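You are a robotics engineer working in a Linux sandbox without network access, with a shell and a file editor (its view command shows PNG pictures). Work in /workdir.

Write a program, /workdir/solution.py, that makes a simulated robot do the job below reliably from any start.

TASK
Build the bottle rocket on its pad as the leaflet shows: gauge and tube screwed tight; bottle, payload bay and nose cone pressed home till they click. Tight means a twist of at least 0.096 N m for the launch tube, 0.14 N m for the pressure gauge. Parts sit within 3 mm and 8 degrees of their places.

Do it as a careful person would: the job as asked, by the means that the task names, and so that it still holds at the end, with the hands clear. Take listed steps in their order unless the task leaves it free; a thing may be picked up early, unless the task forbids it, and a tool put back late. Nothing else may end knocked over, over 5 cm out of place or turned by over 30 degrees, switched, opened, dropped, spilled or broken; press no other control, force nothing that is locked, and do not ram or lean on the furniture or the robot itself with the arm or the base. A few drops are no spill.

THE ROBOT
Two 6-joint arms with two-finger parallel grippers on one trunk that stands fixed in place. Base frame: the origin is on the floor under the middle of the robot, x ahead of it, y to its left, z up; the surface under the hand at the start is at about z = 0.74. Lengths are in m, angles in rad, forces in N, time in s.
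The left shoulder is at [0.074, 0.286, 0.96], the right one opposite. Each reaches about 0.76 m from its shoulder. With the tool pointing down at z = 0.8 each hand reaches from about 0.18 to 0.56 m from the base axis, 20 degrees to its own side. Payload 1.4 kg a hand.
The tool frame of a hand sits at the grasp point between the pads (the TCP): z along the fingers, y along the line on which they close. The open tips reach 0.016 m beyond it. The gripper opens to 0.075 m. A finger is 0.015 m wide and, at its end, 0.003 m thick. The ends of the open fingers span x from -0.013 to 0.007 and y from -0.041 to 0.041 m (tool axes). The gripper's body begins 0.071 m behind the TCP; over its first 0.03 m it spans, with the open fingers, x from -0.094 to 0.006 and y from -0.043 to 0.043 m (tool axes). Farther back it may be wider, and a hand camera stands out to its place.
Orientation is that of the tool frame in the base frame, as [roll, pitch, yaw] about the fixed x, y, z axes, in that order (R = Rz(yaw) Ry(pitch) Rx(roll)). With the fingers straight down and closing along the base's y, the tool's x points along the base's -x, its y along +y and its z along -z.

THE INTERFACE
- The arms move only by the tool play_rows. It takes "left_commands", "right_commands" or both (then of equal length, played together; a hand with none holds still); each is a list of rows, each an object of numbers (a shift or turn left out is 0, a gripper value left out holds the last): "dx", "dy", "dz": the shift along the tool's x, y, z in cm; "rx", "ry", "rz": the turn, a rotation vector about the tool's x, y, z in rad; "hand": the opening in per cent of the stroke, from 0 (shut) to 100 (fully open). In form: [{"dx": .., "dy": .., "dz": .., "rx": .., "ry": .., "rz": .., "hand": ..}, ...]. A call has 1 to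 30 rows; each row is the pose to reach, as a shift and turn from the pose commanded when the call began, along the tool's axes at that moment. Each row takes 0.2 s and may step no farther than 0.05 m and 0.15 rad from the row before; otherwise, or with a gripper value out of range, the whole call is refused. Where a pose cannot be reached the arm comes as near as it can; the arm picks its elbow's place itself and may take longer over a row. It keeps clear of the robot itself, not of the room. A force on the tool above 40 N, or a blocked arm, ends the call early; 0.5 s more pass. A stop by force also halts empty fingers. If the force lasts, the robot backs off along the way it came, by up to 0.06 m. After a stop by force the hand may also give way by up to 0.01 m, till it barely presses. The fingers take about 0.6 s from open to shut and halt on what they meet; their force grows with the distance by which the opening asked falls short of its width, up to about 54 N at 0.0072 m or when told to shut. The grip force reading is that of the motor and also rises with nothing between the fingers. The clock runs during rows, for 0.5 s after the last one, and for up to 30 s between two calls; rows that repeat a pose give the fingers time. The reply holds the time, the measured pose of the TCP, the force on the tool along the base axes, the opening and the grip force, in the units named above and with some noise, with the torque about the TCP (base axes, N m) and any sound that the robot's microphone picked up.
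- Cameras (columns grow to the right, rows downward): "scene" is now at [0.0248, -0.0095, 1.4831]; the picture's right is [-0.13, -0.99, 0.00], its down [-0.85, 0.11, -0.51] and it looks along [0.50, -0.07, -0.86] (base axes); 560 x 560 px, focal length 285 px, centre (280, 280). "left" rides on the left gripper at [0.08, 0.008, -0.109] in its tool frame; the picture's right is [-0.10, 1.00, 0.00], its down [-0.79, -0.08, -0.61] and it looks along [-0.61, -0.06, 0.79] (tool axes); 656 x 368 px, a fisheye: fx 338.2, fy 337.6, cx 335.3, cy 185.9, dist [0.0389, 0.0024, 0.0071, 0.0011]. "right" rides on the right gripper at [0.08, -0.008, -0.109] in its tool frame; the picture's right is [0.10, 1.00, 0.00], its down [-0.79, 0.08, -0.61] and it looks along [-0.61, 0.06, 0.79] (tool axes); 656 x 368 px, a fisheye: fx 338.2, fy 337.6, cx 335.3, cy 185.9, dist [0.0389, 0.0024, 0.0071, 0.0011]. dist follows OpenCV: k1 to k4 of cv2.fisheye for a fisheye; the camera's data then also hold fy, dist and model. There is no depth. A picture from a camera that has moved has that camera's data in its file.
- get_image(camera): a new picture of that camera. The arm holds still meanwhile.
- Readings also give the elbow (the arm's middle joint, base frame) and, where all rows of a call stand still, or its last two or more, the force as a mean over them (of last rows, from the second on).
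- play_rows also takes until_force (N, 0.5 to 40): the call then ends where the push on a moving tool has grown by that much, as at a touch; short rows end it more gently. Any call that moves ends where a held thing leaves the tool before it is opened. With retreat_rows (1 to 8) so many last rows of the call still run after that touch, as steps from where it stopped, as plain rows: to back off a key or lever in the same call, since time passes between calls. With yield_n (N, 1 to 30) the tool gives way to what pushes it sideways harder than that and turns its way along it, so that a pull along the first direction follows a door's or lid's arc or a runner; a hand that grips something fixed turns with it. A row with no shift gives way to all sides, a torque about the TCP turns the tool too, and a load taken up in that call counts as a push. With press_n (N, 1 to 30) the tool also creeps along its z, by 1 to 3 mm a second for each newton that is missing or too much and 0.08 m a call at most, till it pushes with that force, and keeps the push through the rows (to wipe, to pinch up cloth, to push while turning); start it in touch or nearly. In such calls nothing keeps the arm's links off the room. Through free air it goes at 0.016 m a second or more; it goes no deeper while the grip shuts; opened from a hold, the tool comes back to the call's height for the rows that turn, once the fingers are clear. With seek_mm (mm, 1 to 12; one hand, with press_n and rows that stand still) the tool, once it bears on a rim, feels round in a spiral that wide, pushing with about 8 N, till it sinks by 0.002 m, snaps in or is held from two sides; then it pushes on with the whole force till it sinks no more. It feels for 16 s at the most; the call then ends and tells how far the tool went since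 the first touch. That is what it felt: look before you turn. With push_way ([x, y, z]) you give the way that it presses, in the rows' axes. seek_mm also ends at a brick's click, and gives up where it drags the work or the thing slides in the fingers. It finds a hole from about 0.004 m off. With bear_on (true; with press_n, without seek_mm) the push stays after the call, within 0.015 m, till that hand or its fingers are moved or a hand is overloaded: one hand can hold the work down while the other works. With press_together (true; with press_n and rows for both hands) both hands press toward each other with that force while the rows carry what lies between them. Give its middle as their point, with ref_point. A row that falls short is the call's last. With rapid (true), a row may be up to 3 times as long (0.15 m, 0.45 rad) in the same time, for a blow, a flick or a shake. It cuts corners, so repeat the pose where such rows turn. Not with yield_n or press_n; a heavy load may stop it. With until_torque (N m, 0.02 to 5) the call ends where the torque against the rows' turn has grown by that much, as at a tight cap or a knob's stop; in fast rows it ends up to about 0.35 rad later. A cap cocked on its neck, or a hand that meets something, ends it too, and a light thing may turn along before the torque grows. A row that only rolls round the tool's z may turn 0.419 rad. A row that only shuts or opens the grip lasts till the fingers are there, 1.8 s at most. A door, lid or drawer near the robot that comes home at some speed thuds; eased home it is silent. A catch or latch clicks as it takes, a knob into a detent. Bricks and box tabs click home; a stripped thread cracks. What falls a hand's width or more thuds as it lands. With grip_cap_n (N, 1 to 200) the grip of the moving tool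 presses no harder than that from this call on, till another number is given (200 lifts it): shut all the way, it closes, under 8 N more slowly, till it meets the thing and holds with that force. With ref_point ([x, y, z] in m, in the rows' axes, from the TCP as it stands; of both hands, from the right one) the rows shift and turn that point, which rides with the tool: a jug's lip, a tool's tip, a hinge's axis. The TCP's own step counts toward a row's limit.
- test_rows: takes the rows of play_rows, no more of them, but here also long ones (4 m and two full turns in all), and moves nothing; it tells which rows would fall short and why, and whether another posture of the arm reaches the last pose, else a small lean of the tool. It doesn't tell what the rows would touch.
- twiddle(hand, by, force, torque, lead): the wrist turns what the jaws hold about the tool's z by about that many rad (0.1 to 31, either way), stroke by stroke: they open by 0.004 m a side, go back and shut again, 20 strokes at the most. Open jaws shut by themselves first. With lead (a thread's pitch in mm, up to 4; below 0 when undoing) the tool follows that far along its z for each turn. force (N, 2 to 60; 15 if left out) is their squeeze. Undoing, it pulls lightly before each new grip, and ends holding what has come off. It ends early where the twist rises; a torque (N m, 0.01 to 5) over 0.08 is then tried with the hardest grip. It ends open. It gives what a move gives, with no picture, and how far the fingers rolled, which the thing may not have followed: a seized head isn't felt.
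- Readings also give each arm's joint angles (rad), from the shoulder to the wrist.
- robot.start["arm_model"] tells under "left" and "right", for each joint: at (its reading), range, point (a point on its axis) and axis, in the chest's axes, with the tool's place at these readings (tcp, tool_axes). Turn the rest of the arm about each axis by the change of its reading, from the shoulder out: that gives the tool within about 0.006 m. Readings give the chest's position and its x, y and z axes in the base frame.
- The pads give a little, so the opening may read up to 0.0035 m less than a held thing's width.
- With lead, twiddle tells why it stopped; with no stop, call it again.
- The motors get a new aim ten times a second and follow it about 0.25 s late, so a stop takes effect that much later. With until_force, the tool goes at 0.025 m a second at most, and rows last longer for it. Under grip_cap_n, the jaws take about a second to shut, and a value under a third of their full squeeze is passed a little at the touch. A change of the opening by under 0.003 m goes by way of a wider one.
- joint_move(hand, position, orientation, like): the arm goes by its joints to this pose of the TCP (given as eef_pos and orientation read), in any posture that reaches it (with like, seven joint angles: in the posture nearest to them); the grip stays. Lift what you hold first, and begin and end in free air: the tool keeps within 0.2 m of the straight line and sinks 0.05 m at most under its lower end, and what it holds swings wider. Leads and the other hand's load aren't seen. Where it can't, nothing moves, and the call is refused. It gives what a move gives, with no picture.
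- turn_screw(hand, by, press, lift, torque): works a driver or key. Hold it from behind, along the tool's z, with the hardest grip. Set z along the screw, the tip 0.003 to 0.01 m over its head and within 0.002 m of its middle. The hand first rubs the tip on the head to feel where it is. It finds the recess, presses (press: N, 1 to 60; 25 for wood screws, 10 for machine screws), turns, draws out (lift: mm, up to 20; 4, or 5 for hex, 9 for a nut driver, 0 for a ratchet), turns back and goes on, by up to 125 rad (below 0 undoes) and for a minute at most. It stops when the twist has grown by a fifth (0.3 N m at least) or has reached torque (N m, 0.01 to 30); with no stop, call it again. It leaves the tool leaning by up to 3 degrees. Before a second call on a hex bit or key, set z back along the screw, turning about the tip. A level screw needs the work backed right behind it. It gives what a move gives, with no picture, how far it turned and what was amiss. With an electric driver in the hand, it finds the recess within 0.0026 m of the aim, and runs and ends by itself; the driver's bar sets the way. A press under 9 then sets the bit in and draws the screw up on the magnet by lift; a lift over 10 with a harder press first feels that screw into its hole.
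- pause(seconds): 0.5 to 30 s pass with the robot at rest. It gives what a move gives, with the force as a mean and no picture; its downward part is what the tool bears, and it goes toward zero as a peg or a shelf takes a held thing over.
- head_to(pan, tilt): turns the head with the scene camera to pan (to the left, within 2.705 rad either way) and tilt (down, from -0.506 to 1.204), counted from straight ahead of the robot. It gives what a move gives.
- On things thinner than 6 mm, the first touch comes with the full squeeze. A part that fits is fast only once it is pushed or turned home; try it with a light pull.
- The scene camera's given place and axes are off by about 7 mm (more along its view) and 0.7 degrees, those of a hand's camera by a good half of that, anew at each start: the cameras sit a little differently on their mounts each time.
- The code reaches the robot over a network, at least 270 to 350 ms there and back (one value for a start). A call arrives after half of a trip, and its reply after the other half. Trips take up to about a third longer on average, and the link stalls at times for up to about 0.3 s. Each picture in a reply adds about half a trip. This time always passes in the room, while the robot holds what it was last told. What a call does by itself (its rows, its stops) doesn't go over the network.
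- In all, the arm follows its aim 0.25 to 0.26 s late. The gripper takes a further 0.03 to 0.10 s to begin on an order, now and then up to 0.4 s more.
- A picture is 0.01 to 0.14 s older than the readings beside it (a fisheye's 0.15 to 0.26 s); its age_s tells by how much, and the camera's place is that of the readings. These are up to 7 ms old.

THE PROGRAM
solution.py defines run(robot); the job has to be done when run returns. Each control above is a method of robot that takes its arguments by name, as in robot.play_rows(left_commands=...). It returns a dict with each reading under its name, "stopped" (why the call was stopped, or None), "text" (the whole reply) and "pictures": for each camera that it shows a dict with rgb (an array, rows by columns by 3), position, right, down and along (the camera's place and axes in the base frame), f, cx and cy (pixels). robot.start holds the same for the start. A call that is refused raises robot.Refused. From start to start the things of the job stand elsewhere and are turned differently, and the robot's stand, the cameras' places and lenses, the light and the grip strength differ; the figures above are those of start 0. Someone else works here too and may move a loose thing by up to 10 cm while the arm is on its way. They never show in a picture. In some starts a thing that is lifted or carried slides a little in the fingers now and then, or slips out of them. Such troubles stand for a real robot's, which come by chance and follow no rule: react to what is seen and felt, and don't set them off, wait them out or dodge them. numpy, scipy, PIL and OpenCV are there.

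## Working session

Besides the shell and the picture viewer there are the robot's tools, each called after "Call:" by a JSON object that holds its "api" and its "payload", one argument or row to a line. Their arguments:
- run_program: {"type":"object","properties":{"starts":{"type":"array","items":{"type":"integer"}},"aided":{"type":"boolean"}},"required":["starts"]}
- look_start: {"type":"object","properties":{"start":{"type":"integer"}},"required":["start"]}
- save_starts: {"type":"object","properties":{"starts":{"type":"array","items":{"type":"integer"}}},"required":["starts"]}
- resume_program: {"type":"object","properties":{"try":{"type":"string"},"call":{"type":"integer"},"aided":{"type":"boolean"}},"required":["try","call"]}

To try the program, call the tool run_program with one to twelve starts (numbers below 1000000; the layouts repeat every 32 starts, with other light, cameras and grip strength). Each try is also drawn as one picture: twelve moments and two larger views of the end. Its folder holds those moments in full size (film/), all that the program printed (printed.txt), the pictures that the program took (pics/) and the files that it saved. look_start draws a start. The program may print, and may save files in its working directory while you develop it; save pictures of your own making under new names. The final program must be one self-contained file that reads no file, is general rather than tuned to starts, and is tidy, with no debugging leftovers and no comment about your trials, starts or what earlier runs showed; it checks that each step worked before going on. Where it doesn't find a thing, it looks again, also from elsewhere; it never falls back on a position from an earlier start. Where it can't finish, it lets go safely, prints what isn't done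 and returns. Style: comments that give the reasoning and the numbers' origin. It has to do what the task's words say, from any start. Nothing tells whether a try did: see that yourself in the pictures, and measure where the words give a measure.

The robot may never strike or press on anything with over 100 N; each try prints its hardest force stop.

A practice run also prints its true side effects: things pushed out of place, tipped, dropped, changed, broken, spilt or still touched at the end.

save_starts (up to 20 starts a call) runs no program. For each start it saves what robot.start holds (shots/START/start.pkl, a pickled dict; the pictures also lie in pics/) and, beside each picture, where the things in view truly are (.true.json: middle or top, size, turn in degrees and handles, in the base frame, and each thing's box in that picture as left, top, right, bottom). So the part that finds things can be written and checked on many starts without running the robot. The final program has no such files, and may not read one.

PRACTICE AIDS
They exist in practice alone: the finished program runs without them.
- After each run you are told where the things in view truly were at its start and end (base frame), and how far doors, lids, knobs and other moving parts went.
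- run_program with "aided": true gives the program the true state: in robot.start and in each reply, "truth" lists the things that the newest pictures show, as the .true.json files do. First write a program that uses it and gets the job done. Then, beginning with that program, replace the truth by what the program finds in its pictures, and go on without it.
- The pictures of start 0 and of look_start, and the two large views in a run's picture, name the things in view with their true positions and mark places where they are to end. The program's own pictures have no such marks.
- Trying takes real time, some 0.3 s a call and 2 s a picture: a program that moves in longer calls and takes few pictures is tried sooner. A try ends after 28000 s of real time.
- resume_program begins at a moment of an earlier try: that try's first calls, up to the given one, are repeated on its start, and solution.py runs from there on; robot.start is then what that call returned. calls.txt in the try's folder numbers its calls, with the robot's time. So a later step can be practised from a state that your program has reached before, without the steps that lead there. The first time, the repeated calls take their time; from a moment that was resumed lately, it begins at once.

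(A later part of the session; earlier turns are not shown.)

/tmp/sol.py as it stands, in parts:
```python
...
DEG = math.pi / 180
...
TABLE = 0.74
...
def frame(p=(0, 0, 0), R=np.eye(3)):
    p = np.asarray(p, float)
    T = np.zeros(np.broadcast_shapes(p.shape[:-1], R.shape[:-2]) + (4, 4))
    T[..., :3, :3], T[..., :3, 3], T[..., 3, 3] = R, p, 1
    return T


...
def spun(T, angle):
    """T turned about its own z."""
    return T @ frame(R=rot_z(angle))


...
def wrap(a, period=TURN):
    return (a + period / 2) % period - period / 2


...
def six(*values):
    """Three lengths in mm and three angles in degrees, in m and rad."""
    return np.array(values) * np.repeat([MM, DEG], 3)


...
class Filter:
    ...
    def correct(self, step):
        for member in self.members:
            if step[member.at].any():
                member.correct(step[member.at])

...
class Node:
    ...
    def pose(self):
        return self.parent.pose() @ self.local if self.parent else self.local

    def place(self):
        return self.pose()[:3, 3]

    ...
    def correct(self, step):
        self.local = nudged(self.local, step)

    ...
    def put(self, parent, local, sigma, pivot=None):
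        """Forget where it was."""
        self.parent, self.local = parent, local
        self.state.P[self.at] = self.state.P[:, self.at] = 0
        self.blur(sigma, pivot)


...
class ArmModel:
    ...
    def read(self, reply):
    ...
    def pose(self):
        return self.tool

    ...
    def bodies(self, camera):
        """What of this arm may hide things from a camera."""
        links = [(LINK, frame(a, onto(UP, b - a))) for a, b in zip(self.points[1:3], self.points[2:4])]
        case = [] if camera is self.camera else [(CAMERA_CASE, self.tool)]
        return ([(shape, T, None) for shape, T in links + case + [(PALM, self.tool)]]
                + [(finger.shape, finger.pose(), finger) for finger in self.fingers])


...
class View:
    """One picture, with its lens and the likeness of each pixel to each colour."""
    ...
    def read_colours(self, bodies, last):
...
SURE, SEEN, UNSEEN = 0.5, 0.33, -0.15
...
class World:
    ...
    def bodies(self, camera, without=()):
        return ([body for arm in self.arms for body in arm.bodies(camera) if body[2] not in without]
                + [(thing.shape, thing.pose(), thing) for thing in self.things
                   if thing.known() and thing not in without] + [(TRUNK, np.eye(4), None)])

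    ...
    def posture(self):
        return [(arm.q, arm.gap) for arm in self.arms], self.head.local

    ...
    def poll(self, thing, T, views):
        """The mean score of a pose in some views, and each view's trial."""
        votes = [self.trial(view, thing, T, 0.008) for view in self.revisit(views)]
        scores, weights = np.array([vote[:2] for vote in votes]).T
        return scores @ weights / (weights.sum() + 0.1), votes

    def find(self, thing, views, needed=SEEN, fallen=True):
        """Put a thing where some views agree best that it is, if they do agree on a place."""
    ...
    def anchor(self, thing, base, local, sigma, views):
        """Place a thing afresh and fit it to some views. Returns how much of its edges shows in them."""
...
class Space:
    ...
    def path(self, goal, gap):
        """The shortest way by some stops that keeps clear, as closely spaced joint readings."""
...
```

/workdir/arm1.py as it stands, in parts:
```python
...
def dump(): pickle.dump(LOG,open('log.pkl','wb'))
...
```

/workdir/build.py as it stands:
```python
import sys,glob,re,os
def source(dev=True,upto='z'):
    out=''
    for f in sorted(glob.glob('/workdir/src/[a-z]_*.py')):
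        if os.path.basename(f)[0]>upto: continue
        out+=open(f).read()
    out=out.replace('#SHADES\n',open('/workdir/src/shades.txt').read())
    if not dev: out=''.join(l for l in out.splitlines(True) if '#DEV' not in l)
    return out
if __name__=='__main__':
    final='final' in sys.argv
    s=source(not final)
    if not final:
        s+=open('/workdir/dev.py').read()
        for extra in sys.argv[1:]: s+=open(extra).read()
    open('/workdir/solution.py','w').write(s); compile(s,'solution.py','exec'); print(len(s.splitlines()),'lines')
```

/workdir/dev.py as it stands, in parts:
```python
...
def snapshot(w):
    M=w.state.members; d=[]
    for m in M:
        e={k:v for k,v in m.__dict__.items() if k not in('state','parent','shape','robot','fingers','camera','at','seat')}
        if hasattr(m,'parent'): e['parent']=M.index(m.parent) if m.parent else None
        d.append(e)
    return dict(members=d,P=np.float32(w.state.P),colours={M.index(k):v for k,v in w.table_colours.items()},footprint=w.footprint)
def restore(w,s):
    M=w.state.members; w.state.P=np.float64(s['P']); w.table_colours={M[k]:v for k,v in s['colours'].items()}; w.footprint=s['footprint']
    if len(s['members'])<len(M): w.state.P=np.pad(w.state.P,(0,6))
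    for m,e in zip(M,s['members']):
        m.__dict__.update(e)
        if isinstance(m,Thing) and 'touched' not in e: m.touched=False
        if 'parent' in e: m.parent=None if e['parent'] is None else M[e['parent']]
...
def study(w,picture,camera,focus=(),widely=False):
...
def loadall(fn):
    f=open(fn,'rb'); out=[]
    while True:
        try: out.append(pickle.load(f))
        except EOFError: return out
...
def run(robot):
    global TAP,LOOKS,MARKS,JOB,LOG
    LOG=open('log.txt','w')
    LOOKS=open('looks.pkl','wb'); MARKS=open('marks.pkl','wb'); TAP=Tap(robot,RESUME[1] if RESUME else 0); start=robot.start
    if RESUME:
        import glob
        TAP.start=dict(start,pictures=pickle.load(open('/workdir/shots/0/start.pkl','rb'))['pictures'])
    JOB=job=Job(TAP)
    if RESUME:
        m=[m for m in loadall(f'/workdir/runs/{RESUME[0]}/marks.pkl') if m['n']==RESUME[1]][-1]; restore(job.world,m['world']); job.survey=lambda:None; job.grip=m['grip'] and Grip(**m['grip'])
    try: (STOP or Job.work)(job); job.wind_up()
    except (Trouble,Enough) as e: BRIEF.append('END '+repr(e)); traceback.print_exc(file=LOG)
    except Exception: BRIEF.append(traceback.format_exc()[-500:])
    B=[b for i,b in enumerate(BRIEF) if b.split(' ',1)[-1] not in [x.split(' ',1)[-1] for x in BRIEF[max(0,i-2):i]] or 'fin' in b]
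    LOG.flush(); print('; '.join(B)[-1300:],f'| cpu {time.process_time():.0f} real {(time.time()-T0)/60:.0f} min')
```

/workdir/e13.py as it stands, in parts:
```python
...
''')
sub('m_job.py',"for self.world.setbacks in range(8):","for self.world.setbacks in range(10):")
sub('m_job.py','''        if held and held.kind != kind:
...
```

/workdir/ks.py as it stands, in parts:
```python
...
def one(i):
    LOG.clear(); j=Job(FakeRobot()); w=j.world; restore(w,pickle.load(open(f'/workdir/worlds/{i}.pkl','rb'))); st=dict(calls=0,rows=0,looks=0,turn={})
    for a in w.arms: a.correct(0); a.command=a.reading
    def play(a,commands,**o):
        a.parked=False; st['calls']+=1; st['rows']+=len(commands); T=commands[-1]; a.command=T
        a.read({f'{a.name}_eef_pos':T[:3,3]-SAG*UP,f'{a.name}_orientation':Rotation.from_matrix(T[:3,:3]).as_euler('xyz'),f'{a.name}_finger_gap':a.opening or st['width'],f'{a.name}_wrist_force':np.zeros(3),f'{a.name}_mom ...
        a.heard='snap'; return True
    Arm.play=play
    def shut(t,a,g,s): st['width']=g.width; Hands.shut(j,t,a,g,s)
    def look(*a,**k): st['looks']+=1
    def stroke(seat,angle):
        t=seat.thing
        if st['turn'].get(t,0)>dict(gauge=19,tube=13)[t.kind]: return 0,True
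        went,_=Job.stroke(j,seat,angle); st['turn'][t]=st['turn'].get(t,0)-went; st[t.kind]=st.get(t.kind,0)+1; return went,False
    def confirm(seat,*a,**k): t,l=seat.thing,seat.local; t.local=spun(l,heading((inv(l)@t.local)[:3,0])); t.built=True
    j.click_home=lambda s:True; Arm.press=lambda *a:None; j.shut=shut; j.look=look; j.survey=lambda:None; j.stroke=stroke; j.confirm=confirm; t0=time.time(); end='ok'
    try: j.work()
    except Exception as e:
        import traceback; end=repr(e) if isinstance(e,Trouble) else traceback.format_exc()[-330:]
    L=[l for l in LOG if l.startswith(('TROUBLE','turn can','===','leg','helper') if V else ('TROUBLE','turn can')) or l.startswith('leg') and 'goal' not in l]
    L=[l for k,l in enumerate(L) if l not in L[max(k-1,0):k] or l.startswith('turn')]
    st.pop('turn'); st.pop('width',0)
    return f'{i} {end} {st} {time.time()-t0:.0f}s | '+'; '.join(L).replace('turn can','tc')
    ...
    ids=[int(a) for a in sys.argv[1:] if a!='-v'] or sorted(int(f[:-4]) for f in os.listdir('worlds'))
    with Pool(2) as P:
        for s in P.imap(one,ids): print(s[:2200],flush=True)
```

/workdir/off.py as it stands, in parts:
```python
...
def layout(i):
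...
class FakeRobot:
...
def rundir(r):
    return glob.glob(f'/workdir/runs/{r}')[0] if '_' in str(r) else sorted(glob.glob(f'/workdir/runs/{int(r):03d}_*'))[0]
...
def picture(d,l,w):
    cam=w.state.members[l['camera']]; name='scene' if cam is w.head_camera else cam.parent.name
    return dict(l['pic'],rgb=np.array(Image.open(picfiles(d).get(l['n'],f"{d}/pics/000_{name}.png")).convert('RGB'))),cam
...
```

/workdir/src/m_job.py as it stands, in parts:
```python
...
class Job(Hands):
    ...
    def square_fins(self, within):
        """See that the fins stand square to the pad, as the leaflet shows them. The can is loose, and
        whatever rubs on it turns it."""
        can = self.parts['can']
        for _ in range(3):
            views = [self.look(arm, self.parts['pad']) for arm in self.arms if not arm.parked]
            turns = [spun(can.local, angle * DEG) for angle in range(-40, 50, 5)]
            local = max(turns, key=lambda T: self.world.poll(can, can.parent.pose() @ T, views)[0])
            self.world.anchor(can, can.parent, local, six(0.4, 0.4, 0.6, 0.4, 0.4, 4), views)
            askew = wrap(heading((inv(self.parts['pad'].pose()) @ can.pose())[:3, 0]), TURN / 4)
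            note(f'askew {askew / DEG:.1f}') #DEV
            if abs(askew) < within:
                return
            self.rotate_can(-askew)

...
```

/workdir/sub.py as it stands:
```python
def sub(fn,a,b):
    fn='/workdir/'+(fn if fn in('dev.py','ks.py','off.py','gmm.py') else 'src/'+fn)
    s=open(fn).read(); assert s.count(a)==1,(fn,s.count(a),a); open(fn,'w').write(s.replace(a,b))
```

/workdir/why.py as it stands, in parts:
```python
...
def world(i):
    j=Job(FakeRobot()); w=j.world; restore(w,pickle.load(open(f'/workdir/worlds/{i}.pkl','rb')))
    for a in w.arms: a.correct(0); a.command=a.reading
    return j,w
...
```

```bash
cd /workdir && export OMP_NUM_THREADS=1 OPENBLAS_NUM_THREADS=1 && python3 - <<'E'
from sub import sub
sub('m_job.py',"""            turns = [spun(can.local, angle * DEG) for angle in range(-40, 50, 5)]
            local = max(turns, key=lambda T: self.world.poll(can, can.parent.pose() @ T, views)[0])
            self.world.anchor(can, can.parent, local, six(0.4, 0.4, 0.6, 0.4, 0.4, 4), views)
""","""            turn = max(np.arange(-40, 50, 5) * DEG,
                       key=lambda a: self.world.poll(can, spun(can.pose(), a), views)[0] - 0.1 * abs(a))
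            self.world.anchor(can, can.parent, spun(can.local, turn), six(0.4, 0.4, 0.6, 0.4, 0.4, 4), views)
""")
E
cat > sq.py <<'E'
exec(open('/workdir/off.py').read())
def note(*a): print('   ',*a)
for r in ['030_start3','030_start4','030_start8']:
    d=rundir(r); L=loadall(d+'/looks.pkl'); marks=[m['n'] for m in loadall(d+'/marks.pkl')]
    for end in [marks[-5],marks[-4],10**4]:
      ls=[l for l in L if l['n']<=end][-2:]
      for err in (0,-13,22):
        j=Job(FakeRobot()); w=j.world; restore(w,ls[-1]['world']); can=w.parts['can']; can.local=spun(can.local,err*DEG); it=iter(ls)
        def look(arm,*f):
            l=next(it); p,cam=picture(d,l,w); return w.study(p,cam,f)
        j.look=look
        for a in w.arms: a.parked=False; a.correct(0)
        t0=time.process_time(); j.square_fins(9)
        T={t['name']:t for l in ls for t in l['truth']}
        print(r,[l['n'] for l in ls],err,'true',wrap(T['fin can']['yaw']-T['launch pad']['yaw'],90) if 'fin can' in T and 'launch pad' in T else None,'%.1fs'%(time.process_time()-t0))
E
python3 sq.py
```

```text
    askew -0.0
030_start3 [807, 817] 0 true 1.0 3.6s
    askew -0.4
030_start3 [807, 817] -13 true 1.0 2.1s
    askew -0.2
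030_start3 [807, 817] 22 true 1.0 2.3s
    askew -0.6
030_start3 [863, 864] 0 true 1.0 1.0s
    askew -0.7
030_start3 [863, 864] -13 true 1.0 0.9s
    askew -0.7
030_start3 [863, 864] 22 true 1.0 0.9s
    askew -0.1
030_start3 [1023, 1024] 0 true 1.0 2.0s
    askew -0.2
030_start3 [1023, 1024] -13 true 1.0 1.9s
    askew -0.2
030_start3 [1023, 1024] 22 true 1.0 1.9s
    askew 0.5
030_start4 [641, 649] 0 true 1.0 3.4s
    askew -2.0
030_start4 [641, 649] -13 true 1.0 3.2s
    askew -1.8
030_start4 [641, 649] 22 true 1.0 3.8s
    askew 1.0
030_start4 [708, 709] 0 true 2.0 1.0s
    askew 0.9
030_start4 [708, 709] -13 true 2.0 2.2s
    askew 1.0
030_start4 [708, 709] 22 true 2.0 2.2s
    askew 1.1
030_start4 [892, 893] 0 true 2.0 0.7s
    askew 1.1
030_start4 [892, 893] -13 true 2.0 2.2s
    askew 1.1
030_start4 [892, 893] 22 true 2.0 2.1s
    askew -0.6
030_start8 [697, 698] 0 true -2.0 1.2s
    askew -2.4
030_start8 [697, 698] -13 true -2.0 1.2s
    askew -2.4
030_start8 [697, 698] 22 true -2.0 1.2s
    askew -1.6
030_start8 [748, 749] 0 true -2.0 2.9s
    askew -3.6
030_start8 [748, 749] -13 true -2.0 2.6s
    askew 2.0
030_start8 [748, 749] 22 true -2.0 3.2s
    askew -0.9
030_start8 [892, 893] 0 true -2.0 0.8s
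    askew -13.9
030_start8 [892, 893] -13 true -2.0 0.8s
    askew 21.1
030_start8 [892, 893] 22 true -2.0 0.8s
```

```bash
cd /workdir && export OMP_NUM_THREADS=1 OPENBLAS_NUM_THREADS=1 && cat > syn.py <<'E'
# worlds from the truth of the saved starts, for the layouts that have no surveyed world
exec(open('/workdir/off.py').read())
for i in range(32):
    if os.path.exists(f'worlds/{i}.pkl'): continue
    r=FakeRobot(i); w=World(r.start,functools.partial(Arm,r)); L=layout(i); miss=[]
    for k,t in w.parts.items():
        if t.parent is None:
            if k in L: t.put(None,frame([*L[k][:2,3],TABLE],L[k][:3,:3]),six(1,1,.1,0,0,1)); t.found=True; w.footprint.append(t.place()[:2])
            elif k!='leaflet': miss.append(k)
    v=View(r.start['pictures']['scene'],w.head_camera,w.posture()); v.read_colours(w.bodies(w.head_camera),None); w.find(w.parts['leaflet'],[v],SEEN/2,False)
    print(i,miss,w.parts['leaflet'].found and w.parts['leaflet'].place())
    if not miss: pickle.dump(snapshot(w),open(f'worlds/{i}.pkl','wb'))
E
python3 syn.py; python3 - <<'E'
from sub import sub
sub('ks.py',"j.confirm=confirm;","j.confirm=confirm; w.poll=lambda *a:(0,); w.anchor=lambda *a:0;")
sub('ks.py',"with Pool(2) as P","with Pool(int(os.environ.get('NP',2))) as P")
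E
python3 build.py
```

```text
0 [] [ 0.66 -0.31  0.74]
2 [] [ 0.68 -0.08  0.74]
3 [] [ 0.66 -0.12  0.74]
4 [] [ 0.68 -0.09  0.74]
6 [] False
7 [] False
8 [] [ 0.66 -0.19  0.74]
10 [] [ 0.62 -0.15  0.74]
12 [] [0.55 0.04 0.74]
13 [] [ 0.72 -0.28  0.74]
15 [] False
16 [] [ 0.64 -0.24  0.74]
18 [] [ 0.6  -0.12  0.74]
19 [] [0.66 0.1  0.74]
20 [] False
21 [] [ 0.62 -0.16  0.74]
25 [] [ 0.66 -0.1   0.74]
26 [] [ 0.77 -0.07  0.74]
27 [] [ 0.69 -0.22  0.74]
29 [] [ 0.72 -0.38  0.74]
30 [] [ 0.74 -0.34  0.74]
31 [] [ 0.75 -0.14  0.74]
2782 lines
```

```bash
cd /workdir && export OMP_NUM_THREADS=1 OPENBLAS_NUM_THREADS=1 && (NP=1 nohup nice -n 19 python3 ks.py > ks_all.txt 2>&1 &) ; sleep 5; echo started
```

```text
started
```

Call:
{"api": "run_program", "payload": {
  "starts": [32,33,34,37,38,39,42,44],
  "aided": true
}}

```text
start 32: the program ran to its end; ended at 1287 s after 820 calls; force stops 0; side effects: none; picture: runs/032_start32/film.png
truly, at the start (base frame, m): launch pad middle [0.429, -0.077, 0.761], turned -82.0 degrees; neck seal middle [0.291, -0.08, 0.744], turned -3.0 degrees; release collar middle [0.281, 0.035, 0.763], turned -34.0 degrees; fin can middle [0.348, 0.272, 0.771], turned 133.0 degrees; rocket fin middle [0.381, -0.322, 0.778], turned -68.0 degrees; rocket fin middle [0.42, -0.307, 0.778], turned -68.0 degrees; rocket fin middle [0.459, -0.291, 0.778], turned -68.0 degrees; rocket fin middle [0.498, -0.276, 0.778], turned -68.0 degrees; ballast weight middle [0.294, -0.253, 0.749], turned -143.0 degrees; rolled parachute middle [0.301, -0.423, 0.757], turned 114.0 degrees; launch tube middle [0.534, 0.166, 0.793], turned -56.0 degrees; rocket bottle middle [0.66, -0.091, 0.809], turned -107.0 degrees; payload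 bay middle [0.585, -0.182, 0.756], turned 7.0 degrees; nose cone middle [0.641, -0.321, 0.786], turned 91.0 degrees; pressure gauge middle [0.64, 0.147, 0.754], turned 8.0 degrees; fin holder middle [0.439, -0.297, 0.747], turned -68.0 degrees
truly, at the end (base frame, m): launch pad middle [0.428, -0.077, 0.761], turned -82.0 degrees; release collar middle [0.423, -0.039, 0.785], turned -60.0 degrees; fin can middle [0.424, -0.04, 0.831], turned -173.0 degrees; rocket fin middle [0.482, -0.032, 0.844], turned 7.0 degrees; rocket fin middle [0.367, -0.047, 0.844], turned -173.0 degrees; rocket fin middle [0.417, 0.018, 0.844], turned 97.0 degrees; rocket fin middle [0.431, -0.097, 0.844], turned -83.0 degrees; launch tube middle [0.423, -0.04, 0.814], turned -42.0 degrees; rocket bottle middle [0.424, -0.04, 0.86], turned -91.0 degrees; payload bay middle [0.424, -0.04, 0.924], turned 28.0 degrees; nose cone middle [0.424, -0.04, 0.979], turned 128.0 degrees; pressure gauge middle [0.403, -0.154, 0.776], turned 47.0 degrees; fin holder middle [0.434, -0.298, 0.747], turned -69.0 degrees
29 gauge+; 66 screw gauge; 161 tube+; 194 screw tube; 265 seal+; 298 collar+; 340 can; 343 !the can has moved; 343 can+; 387 fin+; 429 fin+; 468 fin++; 530 fin; 530 turn can 91++; 611 askew 0.2; 611 bottle+; 659 askew 0.3; 659 bay+; 699 ballast+; 742 chute+; 775 nose+; 818 askew -0.1 | cpu 81 real 31 min

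start 33: the program ran to its end; ended at 1462 s after 899 calls; force stops 0; side effects: none; picture: runs/032_start33/film.png
truly, at the start (base frame, m): launch pad middle [0.356, 0.011, 0.761], turned -7.0 degrees; neck seal middle [0.319, 0.14, 0.744], turned 143.0 degrees; release collar middle [0.312, 0.265, 0.763], turned -86.0 degrees; fin can middle [0.343, 0.421, 0.771], turned 103.0 degrees; rocket fin middle [0.256, -0.155, 0.778], turned -94.0 degrees; rocket fin middle [0.298, -0.158, 0.778], turned -94.0 degrees; rocket fin middle [0.34, -0.161, 0.778], turned -94.0 degrees; rocket fin middle [0.381, -0.164, 0.778], turned -94.0 degrees; ballast weight middle [0.204, -0.282, 0.749], turned -134.0 degrees; rolled parachute middle [0.184, -0.022, 0.757], turned -29.0 degrees; launch tube middle [0.497, 0.259, 0.793], turned -68.0 degrees; rocket bottle middle [0.599, 0.371, 0.809], turned 133.0 degrees; payload bay middle [0.461, -0.141, 0.756], turned 87.0 degrees; nose cone middle [0.343, -0.319, 0.786], turned -61.0 degrees; pressure gauge middle [0.452, 0.139, 0.754], turned -143.0 degrees; fin holder middle [0.319, -0.157, 0.747], turned -94.0 degrees
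truly, at the end (base frame, m): launch pad middle [0.356, 0.011, 0.761], turned -7.0 degrees; release collar middle [0.319, 0.015, 0.785], turned -95.0 degrees; fin can middle [0.319, 0.015, 0.831], turned 172.0 degrees; rocket fin middle [0.327, 0.073, 0.844], turned 82.0 degrees; rocket fin middle [0.377, 0.008, 0.844], turned -8.0 degrees; rocket fin middle [0.312, -0.042, 0.844], turned -98.0 degrees; rocket fin middle [0.262, 0.023, 0.844], turned 172.0 degrees; launch tube middle [0.319, 0.015, 0.814], turned -67.0 degrees; rocket bottle middle [0.319, 0.015, 0.86], turned 76.0 degrees; payload bay middle [0.319, 0.015, 0.924], turned 108.0 degrees; nose cone middle [0.319, 0.015, 0.979], turned 47.0 degrees; pressure gauge middle [0.424, -0.033, 0.776], turned -129.0 degrees
29 aside chute; 52 gauge+; 81 screw gauge; 164 tube+; 192 screw tube; 244 seal+; 280 collar+; 323 can+; 361 fin+; 402 fin+; 444 fin; 444 turn can 78+; 506 fin; 506 turn can 93+; 581 askew -0.1; 581 bottle+++++++; 713 askew -1.9; 713 bay+; 755 ballast; 768 !the ballast does not sit in the hand as it did; 776 aside ballast; 791 ballast+; 827 chute+; 860 nose+; 897 askew -0.8 | cpu 108 real 35 min

start 34: the program ran to its end; ended at 1198 s after 692 calls; force stops 0; side effects: none; picture: runs/032_start34/film.png
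truly, at the start (base frame, m): launch pad middle [0.405, 0.109, 0.761], turned -86.0 degrees; neck seal middle [0.453, 0.283, 0.744], turned -124.0 degrees; release collar middle [0.585, 0.324, 0.763], turned 147.0 degrees; fin can middle [0.264, 0.22, 0.771], turned -78.0 degrees; rocket fin middle [0.282, -0.104, 0.778], turned -88.0 degrees; rocket fin middle [0.324, -0.102, 0.778], turned -88.0 degrees; rocket fin middle [0.366, -0.101, 0.778], turned -88.0 degrees; rocket fin middle [0.408, -0.099, 0.778], turned -88.0 degrees; ballast weight middle [0.493, -0.09, 0.749], turned 115.0 degrees; rolled parachute middle [0.512, -0.229, 0.757], turned -77.0 degrees; launch tube middle [0.418, 0.372, 0.793], turned -95.0 degrees; rocket bottle middle [0.325, 0.468, 0.809], turned -31.0 degrees; payload bay middle [0.269, 0.057, 0.756], turned -164.0 degrees; nose cone middle [0.579, 0.016, 0.786], turned -24.0 degrees; pressure gauge middle [0.546, 0.117, 0.754], turned 59.0 degrees; bottle holder middle [0.422, 0.421, 0.751], turned -95.0 degrees
truly, at the end (base frame, m): launch pad middle [0.404, 0.11, 0.761], turned -86.0 degrees; release collar middle [0.402, 0.147, 0.785], turned 127.0 degrees; fin can middle [0.402, 0.147, 0.831], turned 104.0 degrees; rocket fin middle [0.458, 0.16, 0.844], turned 14.0 degrees; rocket fin middle [0.416, 0.09, 0.844], turned -76.0 degrees; rocket fin middle [0.386, 0.202, 0.844], turned 110.0 degrees; rocket fin middle [0.346, 0.133, 0.844], turned -166.0 degrees; ballast weight middle [0.493, -0.09, 0.749], turned 115.0 degrees; rolled parachute middle [0.512, -0.229, 0.757], turned -77.0 degrees; launch tube middle [0.402, 0.147, 0.814], turned -95.0 degrees; rocket bottle middle [0.402, 0.147, 0.86], turned -68.0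 degrees; payload bay middle [0.269, 0.057, 0.756], turned -164.0 degrees; nose cone middle [0.579, 0.016, 0.786], turned -24.0 degrees; pressure gauge middle [0.374, 0.035, 0.776], turned 82.0 degrees; bottle holder middle [0.422, 0.421, 0.751], turned -95.0 degrees
29 gauge+; 63 screw gauge; 143 tube+; 172 screw tube; 231 seal+; 270 collar++; 327 can+; 363 fin+; 405 fin+; 447 fin+; 490 fin; 490 turn can 90+; 560 askew 0.5; 560 bottle+; 606 askew 0.2; 606 bay; 618 !the bay is not well between the fingers; 618 seek bay; 630 !the bay has moved; 630 bay; 644 !the bay is not well between the fingers; 644 seek bay; 668 !the bay has moved; 668 bay; END Trouble('the bay has moved') | cpu 96 real 28 min

start 37: the program ran to its end; ended at 1489 s after 934 calls; force stops 0; side effects: none; picture: runs/032_start37/film.png
truly, at the start (base frame, m): launch pad middle [0.493, 0.071, 0.761], turned -9.0 degrees; neck seal middle [0.393, 0.256, 0.744], turned 21.0 degrees; release collar middle [0.717, 0.167, 0.763], turned 113.0 degrees; fin can middle [0.417, 0.356, 0.771], turned 90.0 degrees; rocket fin middle [0.381, -0.148, 0.778], turned -114.0 degrees; rocket fin middle [0.42, -0.165, 0.778], turned -114.0 degrees; rocket fin middle [0.458, -0.182, 0.778], turned -114.0 degrees; rocket fin middle [0.497, -0.199, 0.778], turned -114.0 degrees; ballast weight middle [0.359, -0.311, 0.749], turned -116.0 degrees; rolled parachute middle [0.693, 0.06, 0.757], turned -80.0 degrees; launch tube middle [0.58, 0.305, 0.793], turned -94.0 degrees; rocket bottle middle [0.572, 0.213, 0.809], turned -70.0 degrees; payload bay middle [0.598, -0.359, 0.756], turned 7.0 degrees; nose cone middle [0.641, -0.26, 0.786], turned -102.0 degrees; pressure gauge middle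 [0.491, 0.496, 0.754], turned -99.0 degrees; fin holder middle [0.44, -0.171, 0.747], turned -114.0 degrees
truly, at the end (base frame, m): launch pad middle [0.493, 0.071, 0.761], turned -9.0 degrees; release collar middle [0.457, 0.078, 0.785], turned 55.0 degrees; fin can middle [0.457, 0.078, 0.831], turned 170.0 degrees; rocket fin middle [0.514, 0.068, 0.844], turned -10.0 degrees; rocket fin middle [0.466, 0.135, 0.844], turned 80.0 degrees; rocket fin middle [0.4, 0.088, 0.844], turned 170.0 degrees; rocket fin middle [0.447, 0.021, 0.844], turned -100.0 degrees; launch tube middle [0.456, 0.077, 0.814], turned -80.0 degrees; rocket bottle middle [0.457, 0.078, 0.86], turned -91.0 degrees; payload bay middle [0.457, 0.078, 0.924], turned 55.0 degrees; nose cone middle [0.457, 0.078, 0.979], turned -63.0 degrees; pressure gauge middle [0.559, 0.025, 0.776], turned -111.0 degrees
29 gauge+; 62 screw gauge; 185 tube+; 213 screw tube; 266 seal+; 305 !the seal does not sit in its place; 305 seal; 305 comb; 313 seek seal; 328 collar+++; 395 can+; 436 fin++; 494 fin; 494 turn can -31+; 559 fin; 559 turn can -87+; 619 fin; 619 turn can -91+++; 711 askew 0.4; 711 bottle++; 772 askew -0.5; 772 bay+; 809 ballast+; 850 chute+; 891 nose+; 932 askew -0.5 | cpu 91 real 35 min

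start 38: the program ran to its end; ended at 1279 s after 785 calls; force stops 0; side effects: none; picture: runs/032_start38/film.png
truly, at the start (base frame, m): launch pad middle [0.452, -0.107, 0.761], turned 15.0 degrees; neck seal middle [0.62, 0.118, 0.744], turned 73.0 degrees; release collar middle [0.339, 0.089, 0.763], turned -85.0 degrees; fin can middle [0.489, 0.058, 0.771], turned 3.0 degrees; rocket fin middle [0.321, -0.303, 0.778], turned -115.0 degrees; rocket fin middle [0.359, -0.321, 0.778], turned -115.0 degrees; rocket fin middle [0.397, -0.338, 0.778], turned -115.0 degrees; rocket fin middle [0.435, -0.356, 0.778], turned -115.0 degrees; ballast weight middle [0.346, -0.502, 0.749], turned -86.0 degrees; rolled parachute middle [0.604, -0.256, 0.757], turned 112.0 degrees; launch tube middle [0.505, 0.161, 0.793], turned -94.0 degrees; rocket bottle middle [0.26, -0.06, 0.809], turned -168.0 degrees; payload bay middle [0.521, -0.26, 0.756], turned 165.0 degrees; nose cone middle [0.53, -0.405, 0.786], turned 153.0 degrees; pressure gauge middle [0.346, 0.176, 0.754], turned 159.0 degrees; fin holder middle [0.379, -0.327, 0.747], turned -115.0 degrees
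truly, at the end (base frame, m): launch pad middle [0.452, -0.107, 0.761], turned 15.0 degrees; release collar middle [0.417, -0.116, 0.785], turned -90.0 degrees; fin can middle [0.416, -0.116, 0.831], turned 16.0 degrees; rocket fin middle [0.432, -0.172, 0.844], turned -74.0 degrees; rocket fin middle [0.36, -0.131, 0.844], turned -164.0 degrees; rocket fin middle [0.401, -0.06, 0.844], turned 106.0 degrees; rocket fin middle [0.472, -0.1, 0.844], turned 16.0 degrees; launch tube middle [0.416, -0.116, 0.814], turned -115.0 degrees; rocket bottle middle [0.416, -0.116, 0.86], turned 172.0 degrees; payload bay middle [0.416, -0.116, 0.924], turned -166.0 degrees; nose cone middle [0.416, -0.116, 0.979], turned -163.0 degrees; pressure gauge middle [0.531, -0.122, 0.776], turned 167.0 degrees; fin holder middle [0.375, -0.326, 0.747], turned -115.0 degrees
29 gauge+++; 85 screw gauge; 172 tube+; 202 screw tube; 258 seal+; 293 collar+++; 363 can+; 404 fin+; 446 fin+; 490 fin+; 529 fin+; 574 askew -35.3; 574 turn can 35; 592 askew 0.4; 592 bottle+; 637 askew 0.6; 637 bay+; 673 ballast+; 709 chute+; 741 nose+; 783 askew 0.5 | cpu 89 real 30 min

start 39: the program ran to its end; ended at 1686 s after 1280 calls; force stops 0; side effects: br fin0 is still touched; picture: runs/032_start39/film.png
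truly, at the start (base frame, m): launch pad middle [0.45, 0.037, 0.761], turned -90.0 degrees; neck seal middle [0.693, 0.126, 0.744], turned -123.0 degrees; release collar middle [0.449, 0.248, 0.763], turned 94.0 degrees; fin can middle [0.318, 0.314, 0.771], turned -30.0 degrees; rocket fin middle [0.35, -0.186, 0.778], turned -73.0 degrees; rocket fin middle [0.39, -0.174, 0.778], turned -73.0 degrees; rocket fin middle [0.43, -0.161, 0.778], turned -73.0 degrees; rocket fin middle [0.47, -0.149, 0.778], turned -73.0 degrees; ballast weight middle [0.316, -0.054, 0.749], turned 156.0 degrees; rolled parachute middle [0.585, 0.068, 0.757], turned 61.0 degrees; launch tube middle [0.595, 0.202, 0.793], turned -89.0 degrees; rocket bottle middle [0.556, 0.476, 0.809], turned 88.0 degrees; payload bay middle [0.488, -0.287, 0.756], turned 72.0 degrees; nose cone middle [0.331, -0.349, 0.786], turned -164.0 degrees; pressure gauge middle [0.324, 0.18, 0.754], turned 63.0 degrees; fin holder middle [0.409, -0.165, 0.747], turned -73.0 degrees
truly, at the end (base frame, m): launch pad middle [0.45, 0.038, 0.761], turned -90.0 degrees; release collar middle [0.451, 0.075, 0.785], turned 73.0 degrees; fin can middle [0.439, 0.072, 0.834], turned 17.0 degrees; rocket fin middle [0.381, 0.05, 0.897], turned -164.0 degrees; rocket fin middle [0.386, -0.175, 0.778], turned -73.0 degrees; rocket fin middle [0.427, -0.162, 0.778], turned -73.0 degrees; rocket fin middle [0.467, -0.15, 0.778], turned -73.0 degrees; ballast weight middle [0.316, -0.054, 0.749], turned 156.0 degrees; rolled parachute middle [0.585, 0.068, 0.757], turned 61.0 degrees; launch tube middle [0.45, 0.075, 0.814], turned -70.0 degrees; rocket bottle middle [0.556, 0.476, 0.809], turned 88.0 degrees;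 payload bay middle [0.488, -0.287, 0.756], turned 72.0 degrees; nose cone middle [0.331, -0.349, 0.786], turned -164.0 degrees; pressure gauge middle [0.414, -0.035, 0.776], turned 106.0 degrees; bottle holder middle [0.593, 0.252, 0.751], turned -90.0 degrees; fin holder middle [0.406, -0.166, 0.747], turned -73.0 degrees
29 gauge+; 58 screw gauge; 140 tube+; 174 screw tube; 232 seal+; 268 collar++++++++++; 438 can+; 479 fin++++++++++++; 681 !the fin does not go in; 685 fin++++++++++++; 868 !the fin does not go in; 872 aside fin; 886 fin++++++++++++; 1094 !the fin does not go in; 1098 fin+++++++++++; END Enough() | cpu 124 real 45 min

start 42: the program ran to its end; ended at 1651 s after 992 calls; force stops 0; side effects: br chute on the floor; picture: runs/032_start42/film.png
truly, at the start (base frame, m): launch pad middle [0.321, 0.035, 0.761], turned 177.0 degrees; neck seal middle [0.327, 0.207, 0.744], turned -159.0 degrees; release collar middle [0.543, 0.138, 0.763], turned -1.0 degrees; fin can middle [0.288, 0.317, 0.771], turned 149.0 degrees; rocket fin middle [0.306, -0.181, 0.778], turned -69.0 degrees; rocket fin middle [0.345, -0.166, 0.778], turned -69.0 degrees; rocket fin middle [0.385, -0.152, 0.778], turned -69.0 degrees; rocket fin middle [0.424, -0.137, 0.778], turned -69.0 degrees; ballast weight middle [0.317, -0.385, 0.749], turned 111.0 degrees; rolled parachute middle [0.322, -0.293, 0.757], turned 165.0 degrees; launch tube middle [0.498, 0.306, 0.793], turned -95.0 degrees; rocket bottle middle [0.424, 0.175, 0.809], turned 134.0 degrees; payload bay middle [0.535, 0.025, 0.756], turned -171.0 degrees; nose cone middle [0.535, -0.118, 0.786], turned 145.0 degrees; pressure gauge middle [0.41, 0.288, 0.754], turned 101.0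 degrees; fin holder middle [0.364, -0.157, 0.747], turned -69.0 degrees
truly, at the end (base frame, m): launch pad middle [0.332, -0.288, 0.761], turned 1.0 degrees; release collar middle [0.294, -0.289, 0.785], turned 4.0 degrees; fin can middle [0.294, -0.288, 0.831], turned -86.0 degrees; rocket fin middle [0.298, -0.346, 0.844], turned -86.0 degrees; rocket fin middle [0.237, -0.292, 0.844], turned -177.0 degrees; rocket fin middle [0.352, -0.284, 0.844], turned 4.0 degrees; rocket fin middle [0.291, -0.23, 0.844], turned 94.0 degrees; ballast weight middle [0.294, -0.288, 0.941], turned -57.0 degrees; launch tube middle [0.294, -0.289, 0.814], turned -137.0 degrees; rocket bottle middle [0.294, -0.288, 0.86], turned 31.0 degrees; payload bay middle [0.294, -0.288, 0.924], turned -179.0 degrees; nose cone middle [0.553, -0.159, 0.786], turned -177.0 degrees; pressure gauge middle [0.405, -0.322, 0.776], turned -131.0 degrees; fin holder middle [0.351, -0.145, 0.747], turned -72.0 degrees
29 gauge+; 59 screw gauge; 79 !the left arm was stopped: out of reach; 83 gauge; 83 screw gauge; 99 !the right arm was stopped: out of reach; 100 aside gauge; 110 gauge; 112 !the gauge is not where it was; 112 seek gauge+; 163 !the stud is not where it was; 167 gauge+; 190 screw gauge; 270 tube+; 307 screw tube; 361 seal; 363 !the seal has moved; 365 seal++; 418 collar+++; 489 can; 501 !the can has moved; 505 can+; 547 fin+; 593 fin+; 632 fin+++++++; 776 fin; 776 turn can -72+; 831 !the fin does not sit in the hand as it did; 835 fin+; 865 askew 1.4; 865 bottle+; 912 askew 1.7; 912 bay+; 958 ballast+; 992 chute; 992 !no way to bring the chute to its place; END Trouble('no way to bring the chute to its place') | cpu 245 real 40 min

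start 44: the program ran to its end; ended at 843 s after 335 calls; force stops 0; side effects: none; picture: runs/032_start44/film.png
truly, at the start (base frame, m): launch pad middle [0.35, 0.088, 0.761], turned -90.0 degrees; neck seal middle [0.228, 0.058, 0.744], turned -54.0 degrees; release collar middle [0.275, 0.282, 0.763], turned 8.0 degrees; fin can middle [0.452, 0.478, 0.771], turned 1.0 degrees; rocket fin middle [0.252, -0.102, 0.778], turned -90.0 degrees; rocket fin middle [0.294, -0.102, 0.778], turned -90.0 degrees; rocket fin middle [0.336, -0.102, 0.778], turned -90.0 degrees; rocket fin middle [0.378, -0.102, 0.778], turned -90.0 degrees; ballast weight middle [0.468, -0.146, 0.749], turned -136.0 degrees; rolled parachute middle [0.28, -0.203, 0.757], turned -144.0 degrees; launch tube middle [0.431, 0.271, 0.793], turned -96.0 degrees; rocket bottle middle [0.485, 0.13, 0.809], turned -59.0 degrees; payload bay middle [0.35, -0.333, 0.756], turned 101.0 degrees; nose cone middle [0.479, 0.003, 0.786], turned -63.0 degrees; pressure gauge middle [0.528, 0.326, 0.754], turned 101.0 degrees; fin holder middle [0.315, -0.1, 0.747], turned -90.0 degrees
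truly, at the end (base frame, m): launch pad middle [0.35, 0.088, 0.761], turned -90.0 degrees; neck seal middle [0.228, 0.058, 0.744], turned -54.0 degrees; release collar middle [0.275, 0.282, 0.763], turned 8.0 degrees; fin can middle [0.452, 0.478, 0.771], turned 1.0 degrees; rocket fin middle [0.252, -0.102, 0.778], turned -90.0 degrees; rocket fin middle [0.294, -0.102, 0.778], turned -90.0 degrees; rocket fin middle [0.336, -0.102, 0.778], turned -90.0 degrees; rocket fin middle [0.378, -0.102, 0.778], turned -90.0 degrees; ballast weight middle [0.33, -0.032, 0.762], turned 0.0 degrees; rolled parachute middle [0.28, -0.203, 0.757], turned -144.0 degrees; launch tube middle [0.431, 0.271, 0.793], turned -96.0 degrees; rocket bottle middle [0.485, 0.13, 0.809], turned -59.0 degrees; payload bay middle [0.35, -0.333, 0.756], turned 101.0 degrees; nose cone middle [0.479, 0.003, 0.786], turned -63.0 degrees; pressure gauge middle [0.578, 0.178, 0.756], turned -26.0 degrees; bottle holder middle [0.436, 0.32, 0.751], turned -96.0 degrees
29 gauge; 51 !the gauge does not sit in the hand as it did; 55 gauge+; 72 screw gauge; 101 !the gauge is not well between the fingers; 101 gauge; 101 seek gauge; 128 !the left arm was stopped: stopped in row 9 (left hand): the held th; 132 gauge; 132 seek gauge; 161 !the gauge is not to be seen; 161 gauge; 161 seek gauge; 190 !the gauge is not to be seen; 190 gauge; 190 seek gauge; 219 !the gauge is not to be seen; 219 gauge; 219 seek gauge; 248 !the gauge is not to be seen; 248 gauge; 248 seek gauge; 277 !the gauge is not to be seen; 277 gauge; 277 seek gauge; 306 !the gauge is not to be seen; 306 gauge; 306 seek gauge; 335 !the gauge is not to be seen; END Trouble('the gauge is not to be seen') | cpu 227 real 18 min
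```

```bash
cd /workdir; cat ks_all.txt | cut -c1-420; sed -n '/=== bay/,$p' runs/032_start34/log.txt | cut -c1-200 | head -70
```

```text
0 ok {'calls': 441, 'rows': 2400, 'looks': 165, 'gauge': 7, 'tube': 5} 12s | tc 100
1 ok {'calls': 452, 'rows': 2439, 'looks': 170, 'gauge': 7, 'tube': 5} 18s | tc 90
2 ok {'calls': 439, 'rows': 2396, 'looks': 165, 'gauge': 7, 'tube': 5} 11s | tc 50
3 ok {'calls': 483, 'rows': 2495, 'looks': 177, 'gauge': 7, 'tube': 7} 20s | tc -25; tc -90; tc -45; tc -30
4 ok {'calls': 463, 'rows': 2531, 'looks': 171, 'gauge': 7, 'tube': 5} 16s | tc -25; tc -90; tc -75
5 ok {'calls': 490, 'rows': 2429, 'looks': 179, 'gauge': 13, 'tube': 5} 14s | tc -110; tc -90
6 ok {'calls': 445, 'rows': 2411, 'looks': 166, 'gauge': 8, 'tube': 5} 13s | tc 120
7 ok {'calls': 452, 'rows': 2476, 'looks': 168, 'gauge': 7, 'tube': 5} 12s | tc 70; tc 90
8 ok {'calls': 451, 'rows': 2404, 'looks': 168, 'gauge': 7, 'tube': 5} 25s | tc 100; tc 90
9 ok {'calls': 610, 'rows': 2795, 'looks': 203, 'gauge': 28, 'tube': 7} 38s | tc -90; tc -90; tc -90
10 ok {'calls': 451, 'rows': 2445, 'looks': 168, 'gauge': 7, 'tube': 5} 28s | tc 80; tc 90
11 ok {'calls': 467, 'rows': 2491, 'looks': 171, 'gauge': 9, 'tube': 6} 12s | tc -130; tc -90
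12 ok {'calls': 439, 'rows': 2433, 'looks': 165, 'gauge': 7, 'tube': 5} 15s | tc 80
13 ok {'calls': 438, 'rows': 2344, 'looks': 166, 'gauge': 7, 'tube': 5} 11s | tc 10
14 ok {'calls': 473, 'rows': 2476, 'looks': 175, 'gauge': 7, 'tube': 7} 15s | tc 110; leg 8.9 right tilt 15 [39.  8. 74.]; leg 6.4 right tilt 15 [39.  8. 74.]
15 ok {'calls': 455, 'rows': 2373, 'looks': 169, 'gauge': 7, 'tube': 6} 7s | tc 80; tc 90
16 ok {'calls': 450, 'rows': 2363, 'looks': 168, 'gauge': 7, 'tube': 5} 12s | tc 130; tc 90
17 Trouble('no way to bring the seal to its place') {'calls': 128, 'rows': 1102, 'looks': 37, 'gauge': 7, 'tube': 6} 26s | TROUBLE no way to bring the seal to its place
18 ok {'calls': 476, 'rows': 2440, 'looks': 174, 'gauge': 10, 'tube': 5} 12s | tc 100; tc 90
19 ok {'calls': 451, 'rows': 2394, 'looks': 168, 'gauge': 7, 'tube': 5} 12s | tc 80; tc 90
20 ok {'calls': 467, 'rows': 2421, 'looks': 172, 'gauge': 7, 'tube': 6} 9s | tc 80; tc 90
21 ok {'calls': 467, 'rows': 2525, 'looks': 172, 'gauge': 7, 'tube': 6} 14s | tc 80; tc 90
22 ok {'calls': 463, 'rows': 2515, 'looks': 173, 'gauge': 7, 'tube': 5} 13s | leg 8.8 right tilt 15 [27.  2. 74.]; leg 5.2 right tilt 15 [27.  2. 74.]; tc -50; tc 120
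23 ok {'calls': 519, 'rows': 2634, 'looks': 188, 'gauge': 7, 'tube': 7} 17s | leg 6.5 left tilt 20 [33. 24. 74.]; leg 5.3 left tilt 20 [33. 24. 74.]; leg 6.9 left tilt 20 [39. 26. 74.]; leg 5.8 left tilt 20 [39. 26. 74.]; tc -70; tc -60
24 ok {'calls': 451, 'rows': 2433, 'looks': 168, 'gauge': 7, 'tube': 5} 11s | tc -100; tc -90
25 ok {'calls': 452, 'rows': 2467, 'looks': 168, 'gauge': 7, 'tube': 5} 11s | tc -130; tc -90
26 ok {'calls': 466, 'rows': 2456, 'looks': 172, 'gauge': 7, 'tube': 6} 9s | tc -30; tc -90; tc -90
27 ok {'calls': 441, 'rows': 2410, 'looks': 165, 'gauge': 7, 'tube': 5} 12s | tc 90
28 ok {'calls': 425, 'rows': 2412, 'looks': 162, 'gauge': 7, 'tube': 5} 14s | 
29 ok {'calls': 440, 'rows': 2406, 'looks': 165, 'gauge': 7, 'tube': 5} 10s | tc -90
30 ok {'calls': 473, 'rows': 2483, 'looks': 173, 'gauge': 7, 'tube': 7} 9s | tc 80; tc 90
31 ok {'calls': 470, 'rows': 2390, 'looks': 173, 'gauge': 7, 'tube': 7} 10s | tc 130; tc 90
[606] === bay
[606] leg 3.4 left tilt 30 goal
[609] look l | bay 0.41 e[-82.4 289.8   0.3] t0/0
[613] look l | bay 0.50 e[-82.4 289.7   0.3] t0/0
[616] gap 0.0
[618] TROUBLE the bay is not well between the fingers
[618] === bay
[618] === seek bay
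[624]   find bay [(0.47, [0.19, 0.0]), (0.39, [0.17, 0.47]), (0.09, [0.27, 0.05])] None
[628]   find bay [(0.64, [0.18, 0.32]), (0.26, [0.19, 0.15]), (0.19, [0.19, -0.0]), (0.3, [0.18, 0.47]), (0.12, [0.27, 0.05])] None
[628] leg 5.0 left tilt 30 goal
[630] look l | bay 0.56 e[-84.5 272.3  14.4] t91/0
[630] TROUBLE the bay has moved
[630] === bay
[630] leg 8.8 left tilt 120 air
[632] look l | bay 0.48 e[-83.1 320.4  14.7] t89/0
[632] TROUBLE the bay has moved
[632] === bay
[632] leg 4.7 left tilt 40 goal
[634] look l | bay 0.41 e[-80.5 319.6  15.4] t89/0
[639] look l | bay 0.58 e[-81.1 323.6  15.5] t89/0
[642] gap 0.0
[644] TROUBLE the bay is not well between the fingers
[644] === bay
[644] === seek bay
[665]   find bay [(0.26, [0.26, 0.06]), (0.41, [0.2, 0.34]), (0.22, [0.29, 0.04]), (0.25, [0.19, 0.03]), (0.18, [0.18, -0.06]), (0.24, [0.19, 0.01])] None
[665] leg 6.4 left tilt 30 goal
[668] look l | bay 0.51 e[-83.8 263.7  13.5] t88/0
[668] TROUBLE the bay has moved
[668] === bay
[668] leg 4.7 left tilt 50 goal
[670] look l | bay 0.39 e[-82.5 287.   15. ] t91/0
[670] TROUBLE the bay has moved
[670] === bay
[670] leg 5.2 left tilt 50 goal
[672] look l | bay 0.43 e[-81.8 342.3  14.1] t89/0
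[672] TROUBLE the bay has moved
[672] === bay
[672] leg 5.5 left tilt 50 goal
[674] look l | bay 0.43 e[-82.2 373.8  14.6] t87/0
[674] TROUBLE the bay has moved
[674] === bay
[674] leg 5.2 left tilt 40 goal
[676] look l | bay 0.40 e[-81.1 363.7  14.3] t87/0
[685] look l | bay 0.56 e[-84.2 358.8  14.1] t86/0
[685] TROUBLE the bay has moved
[685] === bay
[685] leg 5.9 left tilt 60 goal
[687] look l | bay 0.44 e[-84.2 358.7  16. ] t89/0
[692] look l | bay 0.41 e[-92.6 363.4  13.9] t89/0
[692] TROUBLE the bay has moved
Traceback (most recent call last):
  File "solution.py", line 2778, in run
    try: (STOP or Job.work)(job); job.wind_up()
         ~~~~~~~~~~~~~~~~~~^^^^^
  File "solution.py", line 2388, in work
    self.persist(self.add, *step)
    ~~~~~~~~~~~~^^^^^^^^^^^^^^^^^
  File "solution.py", line 2401, in persist
    raise last
  File "solution.py", line 2395, in persist
    return task(*arguments)
  File "solution.py", line 2434, in add
    seat = self.bring(thing, goals)
  File "solution.py", line 2455, in bring
    self.take(thing, leg.arm, leg.grip, leg.taken_at)
    ~~~~~~~~~^^^^^^^^^^^^^^^^^^^^^^^^^^^^^^^^^^^^^^^^
  File "solution.py", line 2146, in take
    raise Trouble(f'the {thing.kind} has moved')
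<run_path>.Trouble: the bay has moved
```

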